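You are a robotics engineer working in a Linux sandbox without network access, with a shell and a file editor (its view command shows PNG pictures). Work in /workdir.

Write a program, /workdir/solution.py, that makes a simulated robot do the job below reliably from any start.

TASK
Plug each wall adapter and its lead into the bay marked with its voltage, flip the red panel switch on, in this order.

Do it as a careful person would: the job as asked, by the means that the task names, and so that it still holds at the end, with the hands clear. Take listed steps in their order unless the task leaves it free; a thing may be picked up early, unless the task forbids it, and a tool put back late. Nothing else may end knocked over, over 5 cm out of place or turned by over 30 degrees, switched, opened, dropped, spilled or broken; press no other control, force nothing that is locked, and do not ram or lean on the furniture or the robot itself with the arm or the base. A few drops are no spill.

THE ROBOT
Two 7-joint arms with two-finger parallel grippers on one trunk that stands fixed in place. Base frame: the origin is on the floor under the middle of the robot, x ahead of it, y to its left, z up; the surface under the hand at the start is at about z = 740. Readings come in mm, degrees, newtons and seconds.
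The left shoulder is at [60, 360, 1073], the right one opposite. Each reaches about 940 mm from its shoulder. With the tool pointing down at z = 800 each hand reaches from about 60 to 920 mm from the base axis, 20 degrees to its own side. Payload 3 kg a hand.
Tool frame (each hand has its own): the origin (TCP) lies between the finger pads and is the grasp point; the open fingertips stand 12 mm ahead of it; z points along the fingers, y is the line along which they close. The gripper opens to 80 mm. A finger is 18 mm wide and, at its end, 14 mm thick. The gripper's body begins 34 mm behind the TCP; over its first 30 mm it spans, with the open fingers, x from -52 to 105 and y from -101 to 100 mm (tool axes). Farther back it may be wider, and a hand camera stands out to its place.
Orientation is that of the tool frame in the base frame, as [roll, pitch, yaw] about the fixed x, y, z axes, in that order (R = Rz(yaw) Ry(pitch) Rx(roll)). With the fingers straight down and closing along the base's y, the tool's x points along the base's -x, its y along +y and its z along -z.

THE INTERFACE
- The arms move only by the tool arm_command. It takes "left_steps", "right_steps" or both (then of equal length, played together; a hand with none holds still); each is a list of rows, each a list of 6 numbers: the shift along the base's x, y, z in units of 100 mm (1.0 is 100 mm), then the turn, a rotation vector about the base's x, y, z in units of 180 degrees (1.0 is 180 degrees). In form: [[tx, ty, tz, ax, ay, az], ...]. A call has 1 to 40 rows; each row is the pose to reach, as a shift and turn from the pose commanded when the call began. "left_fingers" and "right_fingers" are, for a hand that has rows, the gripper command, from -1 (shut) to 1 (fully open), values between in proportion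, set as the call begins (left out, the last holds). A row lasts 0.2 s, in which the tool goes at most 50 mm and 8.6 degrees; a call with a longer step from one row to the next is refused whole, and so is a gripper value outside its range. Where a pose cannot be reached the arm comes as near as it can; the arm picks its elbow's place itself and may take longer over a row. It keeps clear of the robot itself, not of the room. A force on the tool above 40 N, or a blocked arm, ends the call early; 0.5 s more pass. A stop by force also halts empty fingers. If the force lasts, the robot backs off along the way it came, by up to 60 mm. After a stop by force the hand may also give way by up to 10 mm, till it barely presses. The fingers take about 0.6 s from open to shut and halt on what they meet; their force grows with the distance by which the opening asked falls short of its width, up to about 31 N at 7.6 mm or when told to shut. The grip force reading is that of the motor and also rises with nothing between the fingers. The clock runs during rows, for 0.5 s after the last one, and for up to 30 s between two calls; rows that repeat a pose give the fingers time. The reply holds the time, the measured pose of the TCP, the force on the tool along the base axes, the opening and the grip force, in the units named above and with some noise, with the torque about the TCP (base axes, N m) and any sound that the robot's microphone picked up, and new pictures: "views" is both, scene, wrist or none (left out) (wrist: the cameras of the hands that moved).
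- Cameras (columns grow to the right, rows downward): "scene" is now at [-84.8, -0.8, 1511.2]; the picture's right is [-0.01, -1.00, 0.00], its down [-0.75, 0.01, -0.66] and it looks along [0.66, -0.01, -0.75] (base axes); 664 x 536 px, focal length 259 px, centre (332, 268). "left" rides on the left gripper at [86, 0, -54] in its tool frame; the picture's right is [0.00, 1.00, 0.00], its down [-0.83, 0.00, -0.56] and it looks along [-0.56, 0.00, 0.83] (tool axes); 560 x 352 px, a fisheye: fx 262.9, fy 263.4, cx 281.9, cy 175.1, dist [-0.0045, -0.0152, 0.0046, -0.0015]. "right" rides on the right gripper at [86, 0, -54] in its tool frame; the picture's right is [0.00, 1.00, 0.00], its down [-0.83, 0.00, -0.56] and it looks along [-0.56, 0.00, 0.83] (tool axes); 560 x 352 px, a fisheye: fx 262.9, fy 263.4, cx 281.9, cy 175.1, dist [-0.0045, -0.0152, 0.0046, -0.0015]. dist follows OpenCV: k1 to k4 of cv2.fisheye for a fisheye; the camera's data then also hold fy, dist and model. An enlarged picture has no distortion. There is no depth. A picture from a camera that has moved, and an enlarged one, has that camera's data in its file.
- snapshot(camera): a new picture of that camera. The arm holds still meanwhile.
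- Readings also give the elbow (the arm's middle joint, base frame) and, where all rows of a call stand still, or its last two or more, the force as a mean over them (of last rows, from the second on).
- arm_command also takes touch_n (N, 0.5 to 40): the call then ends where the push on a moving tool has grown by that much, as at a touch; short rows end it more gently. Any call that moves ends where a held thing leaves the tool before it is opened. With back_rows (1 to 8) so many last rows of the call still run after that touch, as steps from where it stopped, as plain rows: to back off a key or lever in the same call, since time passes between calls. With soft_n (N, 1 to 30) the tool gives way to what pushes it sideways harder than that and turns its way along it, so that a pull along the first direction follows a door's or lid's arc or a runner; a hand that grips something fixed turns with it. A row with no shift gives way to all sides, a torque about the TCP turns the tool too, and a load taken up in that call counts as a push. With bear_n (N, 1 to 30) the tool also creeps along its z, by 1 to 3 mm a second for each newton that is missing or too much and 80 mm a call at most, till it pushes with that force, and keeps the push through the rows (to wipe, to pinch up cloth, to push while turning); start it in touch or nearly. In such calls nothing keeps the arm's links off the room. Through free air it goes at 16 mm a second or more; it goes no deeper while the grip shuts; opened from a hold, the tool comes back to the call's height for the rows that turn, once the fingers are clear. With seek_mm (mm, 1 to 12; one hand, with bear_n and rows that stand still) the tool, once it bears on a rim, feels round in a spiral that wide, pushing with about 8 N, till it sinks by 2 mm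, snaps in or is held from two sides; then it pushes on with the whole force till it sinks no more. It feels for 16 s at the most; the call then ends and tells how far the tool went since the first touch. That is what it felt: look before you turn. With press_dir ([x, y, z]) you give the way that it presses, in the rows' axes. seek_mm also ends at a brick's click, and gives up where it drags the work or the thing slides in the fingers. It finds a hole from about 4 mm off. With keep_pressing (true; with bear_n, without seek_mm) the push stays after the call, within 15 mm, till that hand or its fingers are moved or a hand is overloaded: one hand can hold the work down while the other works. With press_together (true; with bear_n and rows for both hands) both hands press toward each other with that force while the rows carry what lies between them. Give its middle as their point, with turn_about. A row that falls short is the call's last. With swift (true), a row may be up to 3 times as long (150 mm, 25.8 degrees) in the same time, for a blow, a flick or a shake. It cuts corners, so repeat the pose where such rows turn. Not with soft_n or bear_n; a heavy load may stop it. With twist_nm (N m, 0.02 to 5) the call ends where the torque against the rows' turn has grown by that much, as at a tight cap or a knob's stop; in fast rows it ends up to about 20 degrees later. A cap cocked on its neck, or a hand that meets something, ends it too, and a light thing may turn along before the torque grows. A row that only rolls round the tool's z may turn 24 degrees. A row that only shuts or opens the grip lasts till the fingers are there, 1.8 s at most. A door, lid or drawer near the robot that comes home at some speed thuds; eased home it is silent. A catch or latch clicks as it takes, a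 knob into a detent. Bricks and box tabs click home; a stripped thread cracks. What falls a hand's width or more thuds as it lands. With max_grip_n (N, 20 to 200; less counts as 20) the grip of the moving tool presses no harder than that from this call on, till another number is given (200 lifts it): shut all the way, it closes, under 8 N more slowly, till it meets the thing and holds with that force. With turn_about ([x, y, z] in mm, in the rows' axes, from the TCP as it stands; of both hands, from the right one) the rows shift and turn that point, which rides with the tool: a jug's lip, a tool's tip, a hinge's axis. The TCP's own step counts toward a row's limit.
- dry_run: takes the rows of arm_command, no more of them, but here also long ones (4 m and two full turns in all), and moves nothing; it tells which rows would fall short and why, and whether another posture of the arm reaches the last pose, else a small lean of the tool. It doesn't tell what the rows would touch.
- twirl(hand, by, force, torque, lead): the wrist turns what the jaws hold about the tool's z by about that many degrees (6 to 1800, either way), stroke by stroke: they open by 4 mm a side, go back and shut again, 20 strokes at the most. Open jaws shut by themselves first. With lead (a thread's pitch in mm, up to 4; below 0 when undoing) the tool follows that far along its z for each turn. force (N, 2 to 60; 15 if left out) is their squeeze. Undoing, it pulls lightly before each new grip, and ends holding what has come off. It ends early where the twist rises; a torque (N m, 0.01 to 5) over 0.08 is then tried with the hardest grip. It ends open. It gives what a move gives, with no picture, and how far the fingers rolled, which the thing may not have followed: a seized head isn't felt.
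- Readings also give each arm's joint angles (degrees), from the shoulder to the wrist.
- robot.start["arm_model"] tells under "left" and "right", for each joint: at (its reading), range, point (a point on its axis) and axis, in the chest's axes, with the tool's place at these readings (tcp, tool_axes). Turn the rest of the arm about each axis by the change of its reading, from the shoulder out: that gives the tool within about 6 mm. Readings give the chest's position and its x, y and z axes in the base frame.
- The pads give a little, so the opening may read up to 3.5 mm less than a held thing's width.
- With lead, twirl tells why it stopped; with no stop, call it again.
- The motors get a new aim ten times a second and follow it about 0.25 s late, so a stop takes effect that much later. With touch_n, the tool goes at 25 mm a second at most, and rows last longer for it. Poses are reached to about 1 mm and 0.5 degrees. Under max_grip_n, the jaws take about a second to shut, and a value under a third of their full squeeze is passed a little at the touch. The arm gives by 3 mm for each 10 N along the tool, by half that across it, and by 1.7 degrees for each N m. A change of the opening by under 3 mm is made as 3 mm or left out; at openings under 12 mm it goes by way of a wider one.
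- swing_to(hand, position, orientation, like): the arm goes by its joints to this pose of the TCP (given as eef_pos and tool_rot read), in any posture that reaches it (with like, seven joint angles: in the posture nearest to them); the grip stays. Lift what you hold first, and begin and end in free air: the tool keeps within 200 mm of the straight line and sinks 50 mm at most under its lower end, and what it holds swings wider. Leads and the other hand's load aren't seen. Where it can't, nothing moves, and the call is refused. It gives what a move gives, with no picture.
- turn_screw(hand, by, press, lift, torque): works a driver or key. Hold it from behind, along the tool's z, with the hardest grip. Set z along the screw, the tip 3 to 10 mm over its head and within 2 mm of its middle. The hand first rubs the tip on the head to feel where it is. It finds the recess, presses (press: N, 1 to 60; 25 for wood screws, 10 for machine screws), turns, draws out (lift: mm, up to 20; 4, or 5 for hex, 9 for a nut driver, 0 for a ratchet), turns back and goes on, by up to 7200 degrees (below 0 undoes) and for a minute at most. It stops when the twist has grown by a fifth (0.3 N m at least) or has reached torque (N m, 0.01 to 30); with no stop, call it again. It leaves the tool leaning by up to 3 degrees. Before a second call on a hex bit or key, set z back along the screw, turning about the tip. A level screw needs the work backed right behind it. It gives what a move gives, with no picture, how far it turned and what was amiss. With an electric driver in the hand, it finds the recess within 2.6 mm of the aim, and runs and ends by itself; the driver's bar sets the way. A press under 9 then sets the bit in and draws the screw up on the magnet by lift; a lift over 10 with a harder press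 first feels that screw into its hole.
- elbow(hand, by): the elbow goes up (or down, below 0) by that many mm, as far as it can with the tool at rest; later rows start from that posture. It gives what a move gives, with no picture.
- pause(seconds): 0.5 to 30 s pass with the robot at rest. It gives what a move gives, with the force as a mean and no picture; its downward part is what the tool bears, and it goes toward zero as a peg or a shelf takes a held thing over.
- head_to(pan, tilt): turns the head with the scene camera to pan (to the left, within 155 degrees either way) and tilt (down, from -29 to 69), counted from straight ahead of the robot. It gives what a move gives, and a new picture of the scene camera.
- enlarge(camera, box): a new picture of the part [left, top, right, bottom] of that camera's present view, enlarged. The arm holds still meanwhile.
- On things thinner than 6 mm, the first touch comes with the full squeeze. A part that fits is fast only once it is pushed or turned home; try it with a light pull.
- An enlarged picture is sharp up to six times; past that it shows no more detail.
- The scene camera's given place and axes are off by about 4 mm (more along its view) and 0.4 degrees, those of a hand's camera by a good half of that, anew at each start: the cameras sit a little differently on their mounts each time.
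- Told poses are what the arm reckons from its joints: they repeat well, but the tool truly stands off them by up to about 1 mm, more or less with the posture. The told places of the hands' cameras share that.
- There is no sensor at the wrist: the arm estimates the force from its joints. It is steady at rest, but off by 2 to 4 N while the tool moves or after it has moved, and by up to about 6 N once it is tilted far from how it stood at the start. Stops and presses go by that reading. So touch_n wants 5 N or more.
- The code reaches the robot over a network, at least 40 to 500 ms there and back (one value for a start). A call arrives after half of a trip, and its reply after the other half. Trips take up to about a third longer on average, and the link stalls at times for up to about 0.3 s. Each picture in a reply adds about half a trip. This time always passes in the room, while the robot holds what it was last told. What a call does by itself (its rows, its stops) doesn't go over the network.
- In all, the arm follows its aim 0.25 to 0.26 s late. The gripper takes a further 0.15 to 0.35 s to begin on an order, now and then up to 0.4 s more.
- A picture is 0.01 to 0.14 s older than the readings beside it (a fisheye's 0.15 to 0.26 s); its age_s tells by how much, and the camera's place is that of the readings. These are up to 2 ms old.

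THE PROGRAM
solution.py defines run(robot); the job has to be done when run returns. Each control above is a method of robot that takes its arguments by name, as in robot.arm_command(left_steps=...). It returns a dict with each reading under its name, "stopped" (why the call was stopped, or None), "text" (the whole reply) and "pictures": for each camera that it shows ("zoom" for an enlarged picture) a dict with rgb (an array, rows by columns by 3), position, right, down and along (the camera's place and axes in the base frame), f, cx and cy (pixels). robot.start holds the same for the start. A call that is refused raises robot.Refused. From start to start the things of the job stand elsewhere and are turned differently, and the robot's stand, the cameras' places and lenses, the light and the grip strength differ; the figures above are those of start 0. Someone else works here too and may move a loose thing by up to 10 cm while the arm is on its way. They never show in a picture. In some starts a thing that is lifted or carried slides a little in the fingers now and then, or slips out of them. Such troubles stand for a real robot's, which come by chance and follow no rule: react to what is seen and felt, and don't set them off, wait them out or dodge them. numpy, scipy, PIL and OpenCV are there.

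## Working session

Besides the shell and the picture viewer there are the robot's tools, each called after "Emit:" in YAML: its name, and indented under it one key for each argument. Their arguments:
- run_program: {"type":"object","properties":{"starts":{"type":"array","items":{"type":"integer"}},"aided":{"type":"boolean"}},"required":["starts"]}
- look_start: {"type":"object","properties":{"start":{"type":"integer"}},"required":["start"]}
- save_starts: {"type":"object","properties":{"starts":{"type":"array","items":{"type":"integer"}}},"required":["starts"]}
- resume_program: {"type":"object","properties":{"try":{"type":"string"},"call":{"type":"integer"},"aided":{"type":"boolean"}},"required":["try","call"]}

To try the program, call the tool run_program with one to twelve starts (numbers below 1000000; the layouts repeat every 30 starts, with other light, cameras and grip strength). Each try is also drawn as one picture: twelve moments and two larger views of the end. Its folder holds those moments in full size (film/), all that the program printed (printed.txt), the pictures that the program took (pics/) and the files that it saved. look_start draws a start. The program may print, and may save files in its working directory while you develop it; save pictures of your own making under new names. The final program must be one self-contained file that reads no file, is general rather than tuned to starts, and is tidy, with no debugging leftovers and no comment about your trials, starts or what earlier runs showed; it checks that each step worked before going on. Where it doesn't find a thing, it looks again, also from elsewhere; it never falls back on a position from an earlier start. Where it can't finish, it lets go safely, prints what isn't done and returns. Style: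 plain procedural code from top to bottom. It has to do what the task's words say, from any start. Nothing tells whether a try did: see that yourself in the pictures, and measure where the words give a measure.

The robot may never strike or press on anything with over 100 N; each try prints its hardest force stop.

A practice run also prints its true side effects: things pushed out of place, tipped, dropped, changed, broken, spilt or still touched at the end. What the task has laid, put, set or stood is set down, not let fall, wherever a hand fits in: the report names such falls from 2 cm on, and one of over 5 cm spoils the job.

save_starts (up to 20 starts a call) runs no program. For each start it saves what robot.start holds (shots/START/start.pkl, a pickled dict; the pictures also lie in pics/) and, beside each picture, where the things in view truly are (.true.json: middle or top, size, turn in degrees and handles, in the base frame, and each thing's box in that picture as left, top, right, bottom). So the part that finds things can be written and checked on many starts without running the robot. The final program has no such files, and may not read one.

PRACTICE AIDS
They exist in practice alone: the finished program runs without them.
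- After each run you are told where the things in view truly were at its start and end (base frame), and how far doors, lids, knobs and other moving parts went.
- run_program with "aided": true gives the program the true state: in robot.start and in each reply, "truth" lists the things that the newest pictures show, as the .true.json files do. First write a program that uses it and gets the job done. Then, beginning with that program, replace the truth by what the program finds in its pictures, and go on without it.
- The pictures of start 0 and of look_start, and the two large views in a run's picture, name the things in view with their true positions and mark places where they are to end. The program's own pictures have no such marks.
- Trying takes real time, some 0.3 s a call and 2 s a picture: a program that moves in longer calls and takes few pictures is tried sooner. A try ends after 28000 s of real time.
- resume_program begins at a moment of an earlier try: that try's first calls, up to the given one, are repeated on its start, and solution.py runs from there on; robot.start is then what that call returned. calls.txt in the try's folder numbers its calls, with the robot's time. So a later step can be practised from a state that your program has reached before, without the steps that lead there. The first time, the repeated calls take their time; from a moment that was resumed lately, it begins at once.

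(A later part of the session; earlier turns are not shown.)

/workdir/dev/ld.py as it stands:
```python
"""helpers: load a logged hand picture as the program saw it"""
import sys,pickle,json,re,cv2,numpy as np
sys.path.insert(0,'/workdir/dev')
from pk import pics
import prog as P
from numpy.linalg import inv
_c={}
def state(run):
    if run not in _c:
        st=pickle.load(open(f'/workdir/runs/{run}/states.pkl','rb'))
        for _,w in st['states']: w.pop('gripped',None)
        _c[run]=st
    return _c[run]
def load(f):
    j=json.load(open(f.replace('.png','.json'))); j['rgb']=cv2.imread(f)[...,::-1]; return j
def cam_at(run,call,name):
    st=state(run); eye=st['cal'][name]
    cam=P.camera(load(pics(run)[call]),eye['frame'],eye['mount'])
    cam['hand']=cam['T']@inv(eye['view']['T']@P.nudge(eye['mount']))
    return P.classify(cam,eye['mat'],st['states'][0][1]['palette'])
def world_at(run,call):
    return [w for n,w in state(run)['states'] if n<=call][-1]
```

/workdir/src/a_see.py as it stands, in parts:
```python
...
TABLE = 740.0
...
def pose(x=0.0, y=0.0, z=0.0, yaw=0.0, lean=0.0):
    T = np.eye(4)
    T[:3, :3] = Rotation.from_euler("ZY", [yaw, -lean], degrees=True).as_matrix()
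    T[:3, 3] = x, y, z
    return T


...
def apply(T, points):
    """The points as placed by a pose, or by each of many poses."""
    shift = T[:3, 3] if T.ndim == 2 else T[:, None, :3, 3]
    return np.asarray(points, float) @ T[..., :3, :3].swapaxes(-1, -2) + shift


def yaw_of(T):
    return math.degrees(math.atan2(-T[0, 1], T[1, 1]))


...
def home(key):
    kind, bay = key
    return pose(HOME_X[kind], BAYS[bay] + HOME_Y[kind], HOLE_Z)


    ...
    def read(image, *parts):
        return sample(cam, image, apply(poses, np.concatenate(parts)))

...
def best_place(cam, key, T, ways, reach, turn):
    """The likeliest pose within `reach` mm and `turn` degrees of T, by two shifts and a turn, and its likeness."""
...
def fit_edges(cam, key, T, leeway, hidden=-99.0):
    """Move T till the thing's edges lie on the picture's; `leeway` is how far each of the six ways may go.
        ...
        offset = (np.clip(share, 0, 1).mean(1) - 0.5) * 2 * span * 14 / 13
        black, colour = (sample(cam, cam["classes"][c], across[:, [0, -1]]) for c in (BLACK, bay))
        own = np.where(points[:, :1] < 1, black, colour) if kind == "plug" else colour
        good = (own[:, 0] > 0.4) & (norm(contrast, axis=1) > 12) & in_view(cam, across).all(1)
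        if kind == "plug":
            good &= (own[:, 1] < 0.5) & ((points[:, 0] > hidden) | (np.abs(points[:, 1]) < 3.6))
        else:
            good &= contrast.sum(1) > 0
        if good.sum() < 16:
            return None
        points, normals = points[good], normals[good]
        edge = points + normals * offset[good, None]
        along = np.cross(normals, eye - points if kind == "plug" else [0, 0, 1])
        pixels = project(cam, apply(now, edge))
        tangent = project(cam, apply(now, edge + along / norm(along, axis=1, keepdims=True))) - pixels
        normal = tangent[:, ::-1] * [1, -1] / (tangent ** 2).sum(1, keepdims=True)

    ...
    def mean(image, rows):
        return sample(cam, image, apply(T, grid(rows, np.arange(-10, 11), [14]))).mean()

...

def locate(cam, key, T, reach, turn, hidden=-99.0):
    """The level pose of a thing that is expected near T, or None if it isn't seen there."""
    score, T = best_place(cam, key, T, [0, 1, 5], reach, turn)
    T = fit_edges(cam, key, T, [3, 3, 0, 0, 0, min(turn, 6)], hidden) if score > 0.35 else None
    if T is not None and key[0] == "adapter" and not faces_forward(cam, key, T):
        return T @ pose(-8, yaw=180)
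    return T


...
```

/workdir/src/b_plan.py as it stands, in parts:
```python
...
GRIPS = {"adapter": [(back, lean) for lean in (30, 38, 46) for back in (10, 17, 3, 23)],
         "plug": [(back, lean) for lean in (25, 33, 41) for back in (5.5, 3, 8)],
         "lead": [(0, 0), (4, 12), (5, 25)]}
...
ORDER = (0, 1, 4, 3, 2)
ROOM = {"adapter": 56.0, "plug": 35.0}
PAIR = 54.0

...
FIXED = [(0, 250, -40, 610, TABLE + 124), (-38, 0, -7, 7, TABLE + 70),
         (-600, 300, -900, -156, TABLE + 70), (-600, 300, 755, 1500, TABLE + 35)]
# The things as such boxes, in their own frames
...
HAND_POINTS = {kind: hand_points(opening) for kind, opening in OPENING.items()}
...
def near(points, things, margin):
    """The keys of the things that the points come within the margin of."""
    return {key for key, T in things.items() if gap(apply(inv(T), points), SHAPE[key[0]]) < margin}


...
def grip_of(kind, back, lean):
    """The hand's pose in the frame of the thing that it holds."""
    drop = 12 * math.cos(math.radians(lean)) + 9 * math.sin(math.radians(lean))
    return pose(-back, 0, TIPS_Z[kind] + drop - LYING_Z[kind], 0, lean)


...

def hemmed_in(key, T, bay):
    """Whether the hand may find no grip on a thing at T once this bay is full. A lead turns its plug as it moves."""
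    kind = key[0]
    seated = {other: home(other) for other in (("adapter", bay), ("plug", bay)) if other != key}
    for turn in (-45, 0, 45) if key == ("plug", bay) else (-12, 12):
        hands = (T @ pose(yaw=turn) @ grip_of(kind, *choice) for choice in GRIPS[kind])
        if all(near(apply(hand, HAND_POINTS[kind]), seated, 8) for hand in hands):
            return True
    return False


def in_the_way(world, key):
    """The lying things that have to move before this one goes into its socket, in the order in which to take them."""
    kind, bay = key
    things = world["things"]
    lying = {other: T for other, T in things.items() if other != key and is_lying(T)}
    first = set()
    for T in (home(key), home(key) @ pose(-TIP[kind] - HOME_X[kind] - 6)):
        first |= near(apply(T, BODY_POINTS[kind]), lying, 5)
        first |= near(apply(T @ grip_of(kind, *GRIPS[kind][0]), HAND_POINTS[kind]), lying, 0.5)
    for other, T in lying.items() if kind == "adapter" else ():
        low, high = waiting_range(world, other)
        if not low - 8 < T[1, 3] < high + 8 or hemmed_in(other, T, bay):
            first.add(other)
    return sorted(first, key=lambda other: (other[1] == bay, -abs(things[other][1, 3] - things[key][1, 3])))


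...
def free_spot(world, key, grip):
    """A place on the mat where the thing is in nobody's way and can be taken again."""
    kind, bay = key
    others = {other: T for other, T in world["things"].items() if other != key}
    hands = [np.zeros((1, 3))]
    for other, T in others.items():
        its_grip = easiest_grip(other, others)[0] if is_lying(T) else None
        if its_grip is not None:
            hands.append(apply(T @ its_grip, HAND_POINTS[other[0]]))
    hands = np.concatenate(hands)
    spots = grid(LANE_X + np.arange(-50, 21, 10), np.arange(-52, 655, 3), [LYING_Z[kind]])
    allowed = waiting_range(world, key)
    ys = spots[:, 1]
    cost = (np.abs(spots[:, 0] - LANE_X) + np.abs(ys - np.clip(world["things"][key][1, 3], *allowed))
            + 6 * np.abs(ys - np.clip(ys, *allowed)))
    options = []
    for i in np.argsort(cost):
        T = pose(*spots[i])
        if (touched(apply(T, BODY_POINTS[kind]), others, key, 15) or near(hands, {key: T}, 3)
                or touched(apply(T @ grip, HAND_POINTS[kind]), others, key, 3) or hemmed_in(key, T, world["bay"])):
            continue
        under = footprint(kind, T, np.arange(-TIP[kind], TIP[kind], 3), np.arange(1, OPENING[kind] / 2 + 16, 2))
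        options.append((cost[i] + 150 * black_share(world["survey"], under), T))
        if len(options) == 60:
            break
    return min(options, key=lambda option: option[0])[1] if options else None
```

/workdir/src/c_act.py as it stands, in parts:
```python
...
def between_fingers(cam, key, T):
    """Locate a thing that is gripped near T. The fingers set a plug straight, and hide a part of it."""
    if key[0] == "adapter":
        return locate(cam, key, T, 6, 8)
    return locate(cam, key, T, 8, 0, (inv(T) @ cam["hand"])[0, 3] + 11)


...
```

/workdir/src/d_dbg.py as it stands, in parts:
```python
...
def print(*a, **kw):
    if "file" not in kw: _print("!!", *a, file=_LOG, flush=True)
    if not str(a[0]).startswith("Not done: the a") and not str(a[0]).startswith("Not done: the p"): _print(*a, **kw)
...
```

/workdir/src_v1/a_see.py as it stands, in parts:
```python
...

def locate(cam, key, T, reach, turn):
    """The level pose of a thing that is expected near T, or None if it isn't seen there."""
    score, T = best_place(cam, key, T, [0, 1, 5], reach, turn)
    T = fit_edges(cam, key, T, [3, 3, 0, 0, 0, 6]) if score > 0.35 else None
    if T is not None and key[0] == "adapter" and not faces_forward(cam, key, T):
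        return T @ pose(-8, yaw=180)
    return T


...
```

View /workdir/dev/m.png

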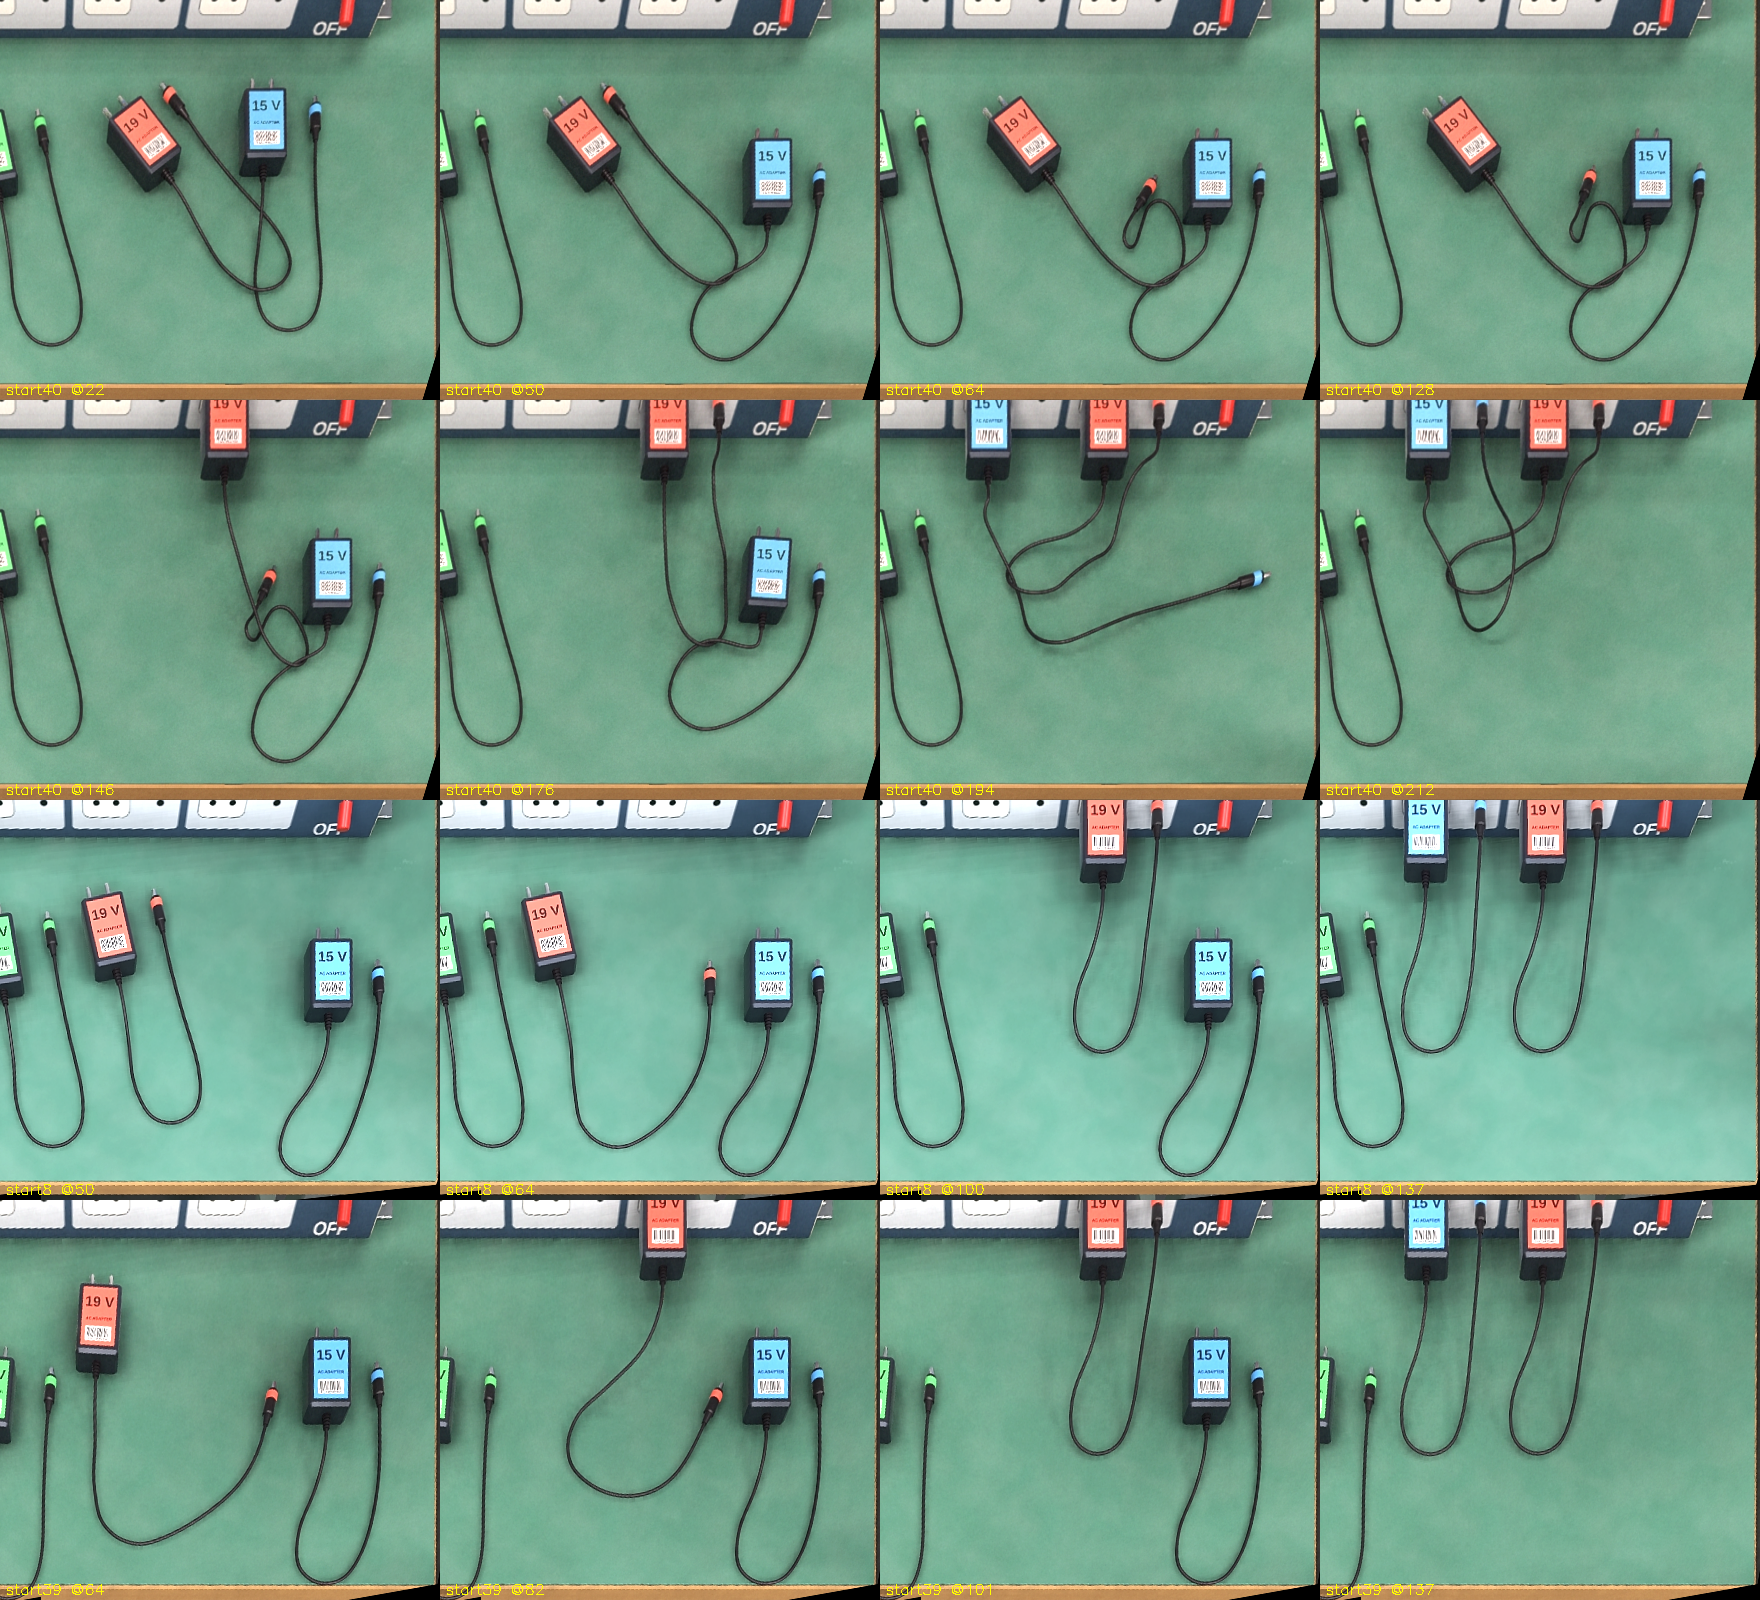

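```bash
cd /workdir && python3 - <<'E'
p='src/b_plan.py'; s=open(p).read()
s=s.replace('''ROOM = {"adapter": 56.0, "plug": 35.0}
PAIR = 54.0''','''ROOM = {"adapter": 56.0, "plug": 49.0}
PAIR = 53.0''')
s=s.replace("(-600, 300, 755, 1500, TABLE + 35)","(-600, 300, 757, 1500, TABLE + 32)")
s=s.replace("for back in (5.5, 3, 8)]","for back in (5.5, 8, 4)]")
a=s.index('def hemmed_in('); b=s.index('def in_the_way(')
s=s[:a]+'''def hemmed_in(key, T, bay, turn):
    """Whether the hand may find no grip on a thing at T, give or take this turn, once this bay is full."""
    kind = key[0]
    seated = {other: home(other) for other in (("adapter", bay), ("plug", bay)) if other != key}
    for yaw in (-turn, 0, turn):
        hands = (T @ pose(yaw=yaw) @ grip_of(kind, *choice) for choice in GRIPS[kind])
        if all(near(apply(hand, HAND_POINTS[kind]), seated, 8) for hand in hands):
            return True
    return False


'''+s[b:]
s=s.replace("or hemmed_in(other, T, bay):","or hemmed_in(other, T, bay, 12):")
s=s.replace('''others, key, 3) or hemmed_in(key, T, world["bay"])):''','''others, key, 3)
                or hemmed_in(key, T, world["bay"], 45 if kind == "plug" else 15)):''')
s=s.replace("np.arange(-52, 655, 3)","np.arange(-50, 665, 3)")
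open(p,'w').write(s)

p='src/a_see.py'; s=open(p).read()
s=s.replace("if good.sum() < 16:","if good.sum() < (8 if hidden > 0 else 16):")
s=s.replace('''def locate(cam, key, T, reach, turn, hidden=-99.0):''','''def locate(cam, key, T, reach, turn):''')
s=s.replace('''[3, 3, 0, 0, 0, min(turn, 6)], hidden) if''','''[3, 3, 0, 0, 0, 6]) if''')
open(p,'w').write(s)

p='src/c_act.py'; s=open(p).read()
s=s.replace('''    return locate(cam, key, T, 8, 0, (inv(T) @ cam["hand"])[0, 3] + 11)
''','''    score, T = best_place(cam, key, T, [0, 1, 5], 8, 0)
    x, y, _ = apply(inv(T), cam["hand"][:3, 3])
    return fit_edges(cam, key, T @ pose(y=y), [3, 1, 0, 0, 0, 0], x + 11) if score > 0.35 else None
''')
open(p,'w').write(s)
E
./mk.sh; cat > dev/t21.py <<'E'
"""between_fingers for plugs on logged pictures vs truth"""
from ld import *
import glob,os
N={'19':0,'15':1,'12':2,'9':3,'5':4}
res=[]
for d in sorted(glob.glob('/workdir/runs/011_*')):
    run=os.path.basename(d)
    if not os.path.exists(d+'/states.pkl'): continue
    L=open(d+'/log.txt').read().split('\n')
    for i,l in enumerate(L):
        m=re.match(r'(TAKEN|HOLD) P(\d+) \(([^)]*)\) grip \(([^)]*)\).*true \[([^]]*)\]',l)
        if not m: continue
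        e=re.match(r"\s+(\d+) enlarge \{'camera': '(\w+)'",L[i-1])
        cam=cam_at(run,int(e[1]),e[2]); v=[float(x.lstrip('ylr')) for x in m[3].split()]; tr=np.array([float(x) for x in m[5].split()])
        g=[float(x.lstrip('ylr')) for x in m[4].split()]
        T=P.pose(*v[:3],P.yaw_of(cam['hand']))
        T2=P.between_fingers(cam,('plug',N[m[2]]),T)
        if T2 is None: print('NONE',run,e[1]);continue
        res.append([*(np.array(v[:2])-tr[:2]),*(T2[:2,3]-tr[:2]),g[0],g[1],(inv(T2)@cam['hand'])[1,3]])
        if abs(T2[:2,3]-v[:2]).max()>0.5: print(run,e[1],m[1],np.round(res[-1],1))
res=np.array(res);print(len(res),res.mean(0).round(2),res.std(0).round(2))
for run,call,name,key in [('011_start8',210,'left',('plug',3)),('011_start5',249,'left',('plug',3)),('011_start5',261,'left',('plug',3)),('011_start40',153,'right',('plug',0)),('011_start40',338,'left',('plug',3)),('011_start39',306,'left',('plug',3)),('011_start39',209,'left',('plug',3)),('011_start39',222,'left',('plug',3))]:
    cam=cam_at(run,call,name)
    T=cam['hand']@inv(P.grip_of('plug',5.5,25)); T=P.pose(*T[:3,3],P.yaw_of(T))
    T2=P.between_fingers(cam,key,T); print(run,call,None if T2 is None else (inv(T2)@cam['hand'])[:3,3].round(1))
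E
python3 dev/t21.py; cd dev; python3 t12.py
```

```text
011_start37 29 TAKEN [ 1.6  2.   0.1  0.2 -5.2 -2.3 -0.1]
011_start40 265 TAKEN [ 0.5  1.4  0.6  3.6 -3.9  0.2 -1.9]
011_start40 284 TAKEN [ 0.6  2.1  0.5  1.6 -2.3 -0.3  0.3]
011_start40 312 TAKEN [ 1.6  3.1  0.3  1.  -2.6 -1.7  0.7]
011_start41 186 TAKEN [ 1.   1.9 -0.5  0.2 -3.6 -2.3 -0.1]
011_start8 223 TAKEN [ 0.1  1.6  0.2  1.  -1.3 -1.  -0.4]
137 [ 0.04  0.1   0.01  0.07 -4.91 -0.24 -0.19] [0.69 0.69 0.67 0.64 1.34 0.52 0.46]
011_start8 210 [-2.   0.7 10.2]
011_start5 249 [-3.2 -0.6 10.2]
011_start5 261 [-4.5 -0.6 10.2]
011_start40 153 [-2.7 -0.4 10.2]
011_start40 338 [-0.9 -0.3 10.2]
011_start39 306 [-5.  -0.6 10.2]
011_start39 209 [-3.2 -1.2 10.2]
011_start39 222 [-4.1 -1.2 10.1]
0 10 16 p15(-150,-50) a15(-150,7) p19(-170,58) A19 P19 A15 P15 a9(-150,664) p9(-170,610) A5 P5 p9(-150,394) A9 P9 A12 P12 0.7
1 10 17 p15(-150,-50) a15(-150,7) p19(-170,58) A19 P19 p12(-150,277) A15 P15 a9(-150,664) p9(-170,610) A5 P5 p9(-150,394) A9 P9 A12 P12 0.8
2 10 18 p15(-150,-50) a15(-150,7) a19(-150,211) p19(-170,58) A19 P19 p12(-150,274) A15 P15 a9(-150,664) p9(-170,610) A5 P5 p9(-150,394) A9 P9 A12 P12 0.9
3 10 17 p15(-150,-50) a15(-150,7) p19(-170,58) A19 P19 A15 P15 a9(-150,664) p9(-170,610) A5 P5 p9(-150,394) A9 P9 p12(-150,277) A12 P12 0.7
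4 10 16 p15(-150,-50) a15(-150,7) p19(-170,58) A19 P19 A15 P15 a9(-150,664) p9(-170,610) A5 P5 p9(-160,397) A9 P9 A12 P12 0.7
5 10 18 p15(-150,-50) a15(-150,7) a19(-150,223) p19(-170,58) A19 P19 p12(-150,286) A15 P15 a9(-150,664) p9(-170,610) A5 P5 p9(-150,394) A9 P9 A12 P12 0.9
6 10 18 p15(-150,-50) a15(-150,7) p19(-170,58) A19 P19 p12(-150,280) A15 P15 a9(-150,664) p9(-170,610) A5 P5 a12(-150,337) p9(-150,394) A9 P9 A12 P12 0.9
7 10 16 p15(-150,-50) a15(-150,7) p19(-170,58) A19 P19 A15 P15 a9(-150,664) p9(-170,610) A5 P5 p9(-150,394) A9 P9 A12 P12 0.7
8 10 16 p15(-150,-50) a15(-150,7) p19(-170,58) A19 P19 A15 P15 a9(-150,664) p9(-170,610) A5 P5 p9(-150,394) A9 P9 A12 P12 0.7
9 10 16 p15(-150,-50) a15(-150,7) p19(-170,58) A19 P19 A15 P15 a9(-150,664) p9(-170,610) A5 P5 p9(-150,394) A9 P9 A12 P12 0.7
10 10 16 p15(-150,-50) a15(-150,7) p19(-170,58) A19 P19 A15 P15 a9(-150,664) p9(-170,610) A5 P5 p9(-150,394) A9 P9 A12 P12 0.7
11 10 16 p15(-150,-50) a15(-150,7) p19(-170,58) A19 P19 A15 P15 a9(-150,664) p9(-170,610) A5 P5 p9(-150,394) A9 P9 A12 P12 0.7
12 10 18 p15(-150,-50) a15(-150,7) p19(-170,58) A19 P19 A15 P15 a9(-150,664) p9(-170,610) A5 a12(-150,331) P5 p9(-150,394) A9 P9 p12(-150,274) A12 P12 0.9
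13 10 16 p15(-150,-50) a15(-150,7) p19(-170,58) A19 P19 A15 P15 a9(-150,664) p9(-170,610) A5 P5 p9(-150,394) A9 P9 A12 P12 0.7
14 10 16 p15(-150,-50) a15(-150,7) p19(-170,58) A19 P19 A15 P15 a9(-150,664) p9(-170,610) A5 P5 p9(-150,394) A9 P9 A12 P12 0.7
15 10 16 p15(-150,-50) a15(-150,7) p19(-170,58) A19 P19 A15 P15 a9(-150,664) p9(-170,610) A5 P5 p9(-150,394) A9 P9 A12 P12 0.7
16 10 17 p15(-150,-50) a15(-150,7) a19(-160,208) p19(-170,58) A19 P19 A15 P15 a9(-150,664) p9(-170,610) A5 P5 p9(-150,394) A9 P9 A12 P12 0.8
17 10 16 p15(-150,-50) a15(-150,7) p19(-170,58) A19 P19 A15 P15 a9(-150,664) p9(-170,610) A5 P5 p9(-150,394) A9 P9 A12 P12 0.7
18 10 16 p15(-150,-50) a15(-150,7) p19(-170,58) A19 P19 A15 P15 a9(-150,664) p9(-170,610) A5 P5 p9(-150,394) A9 P9 A12 P12 0.7
19 10 17 l15 p15(-150,-50) a15(-150,7) p19(-170,58) A19 P19 A15 P15 a9(-150,664) p9(-170,610) A5 P5 p9(-150,394) A9 P9 A12 P12 0.7
```

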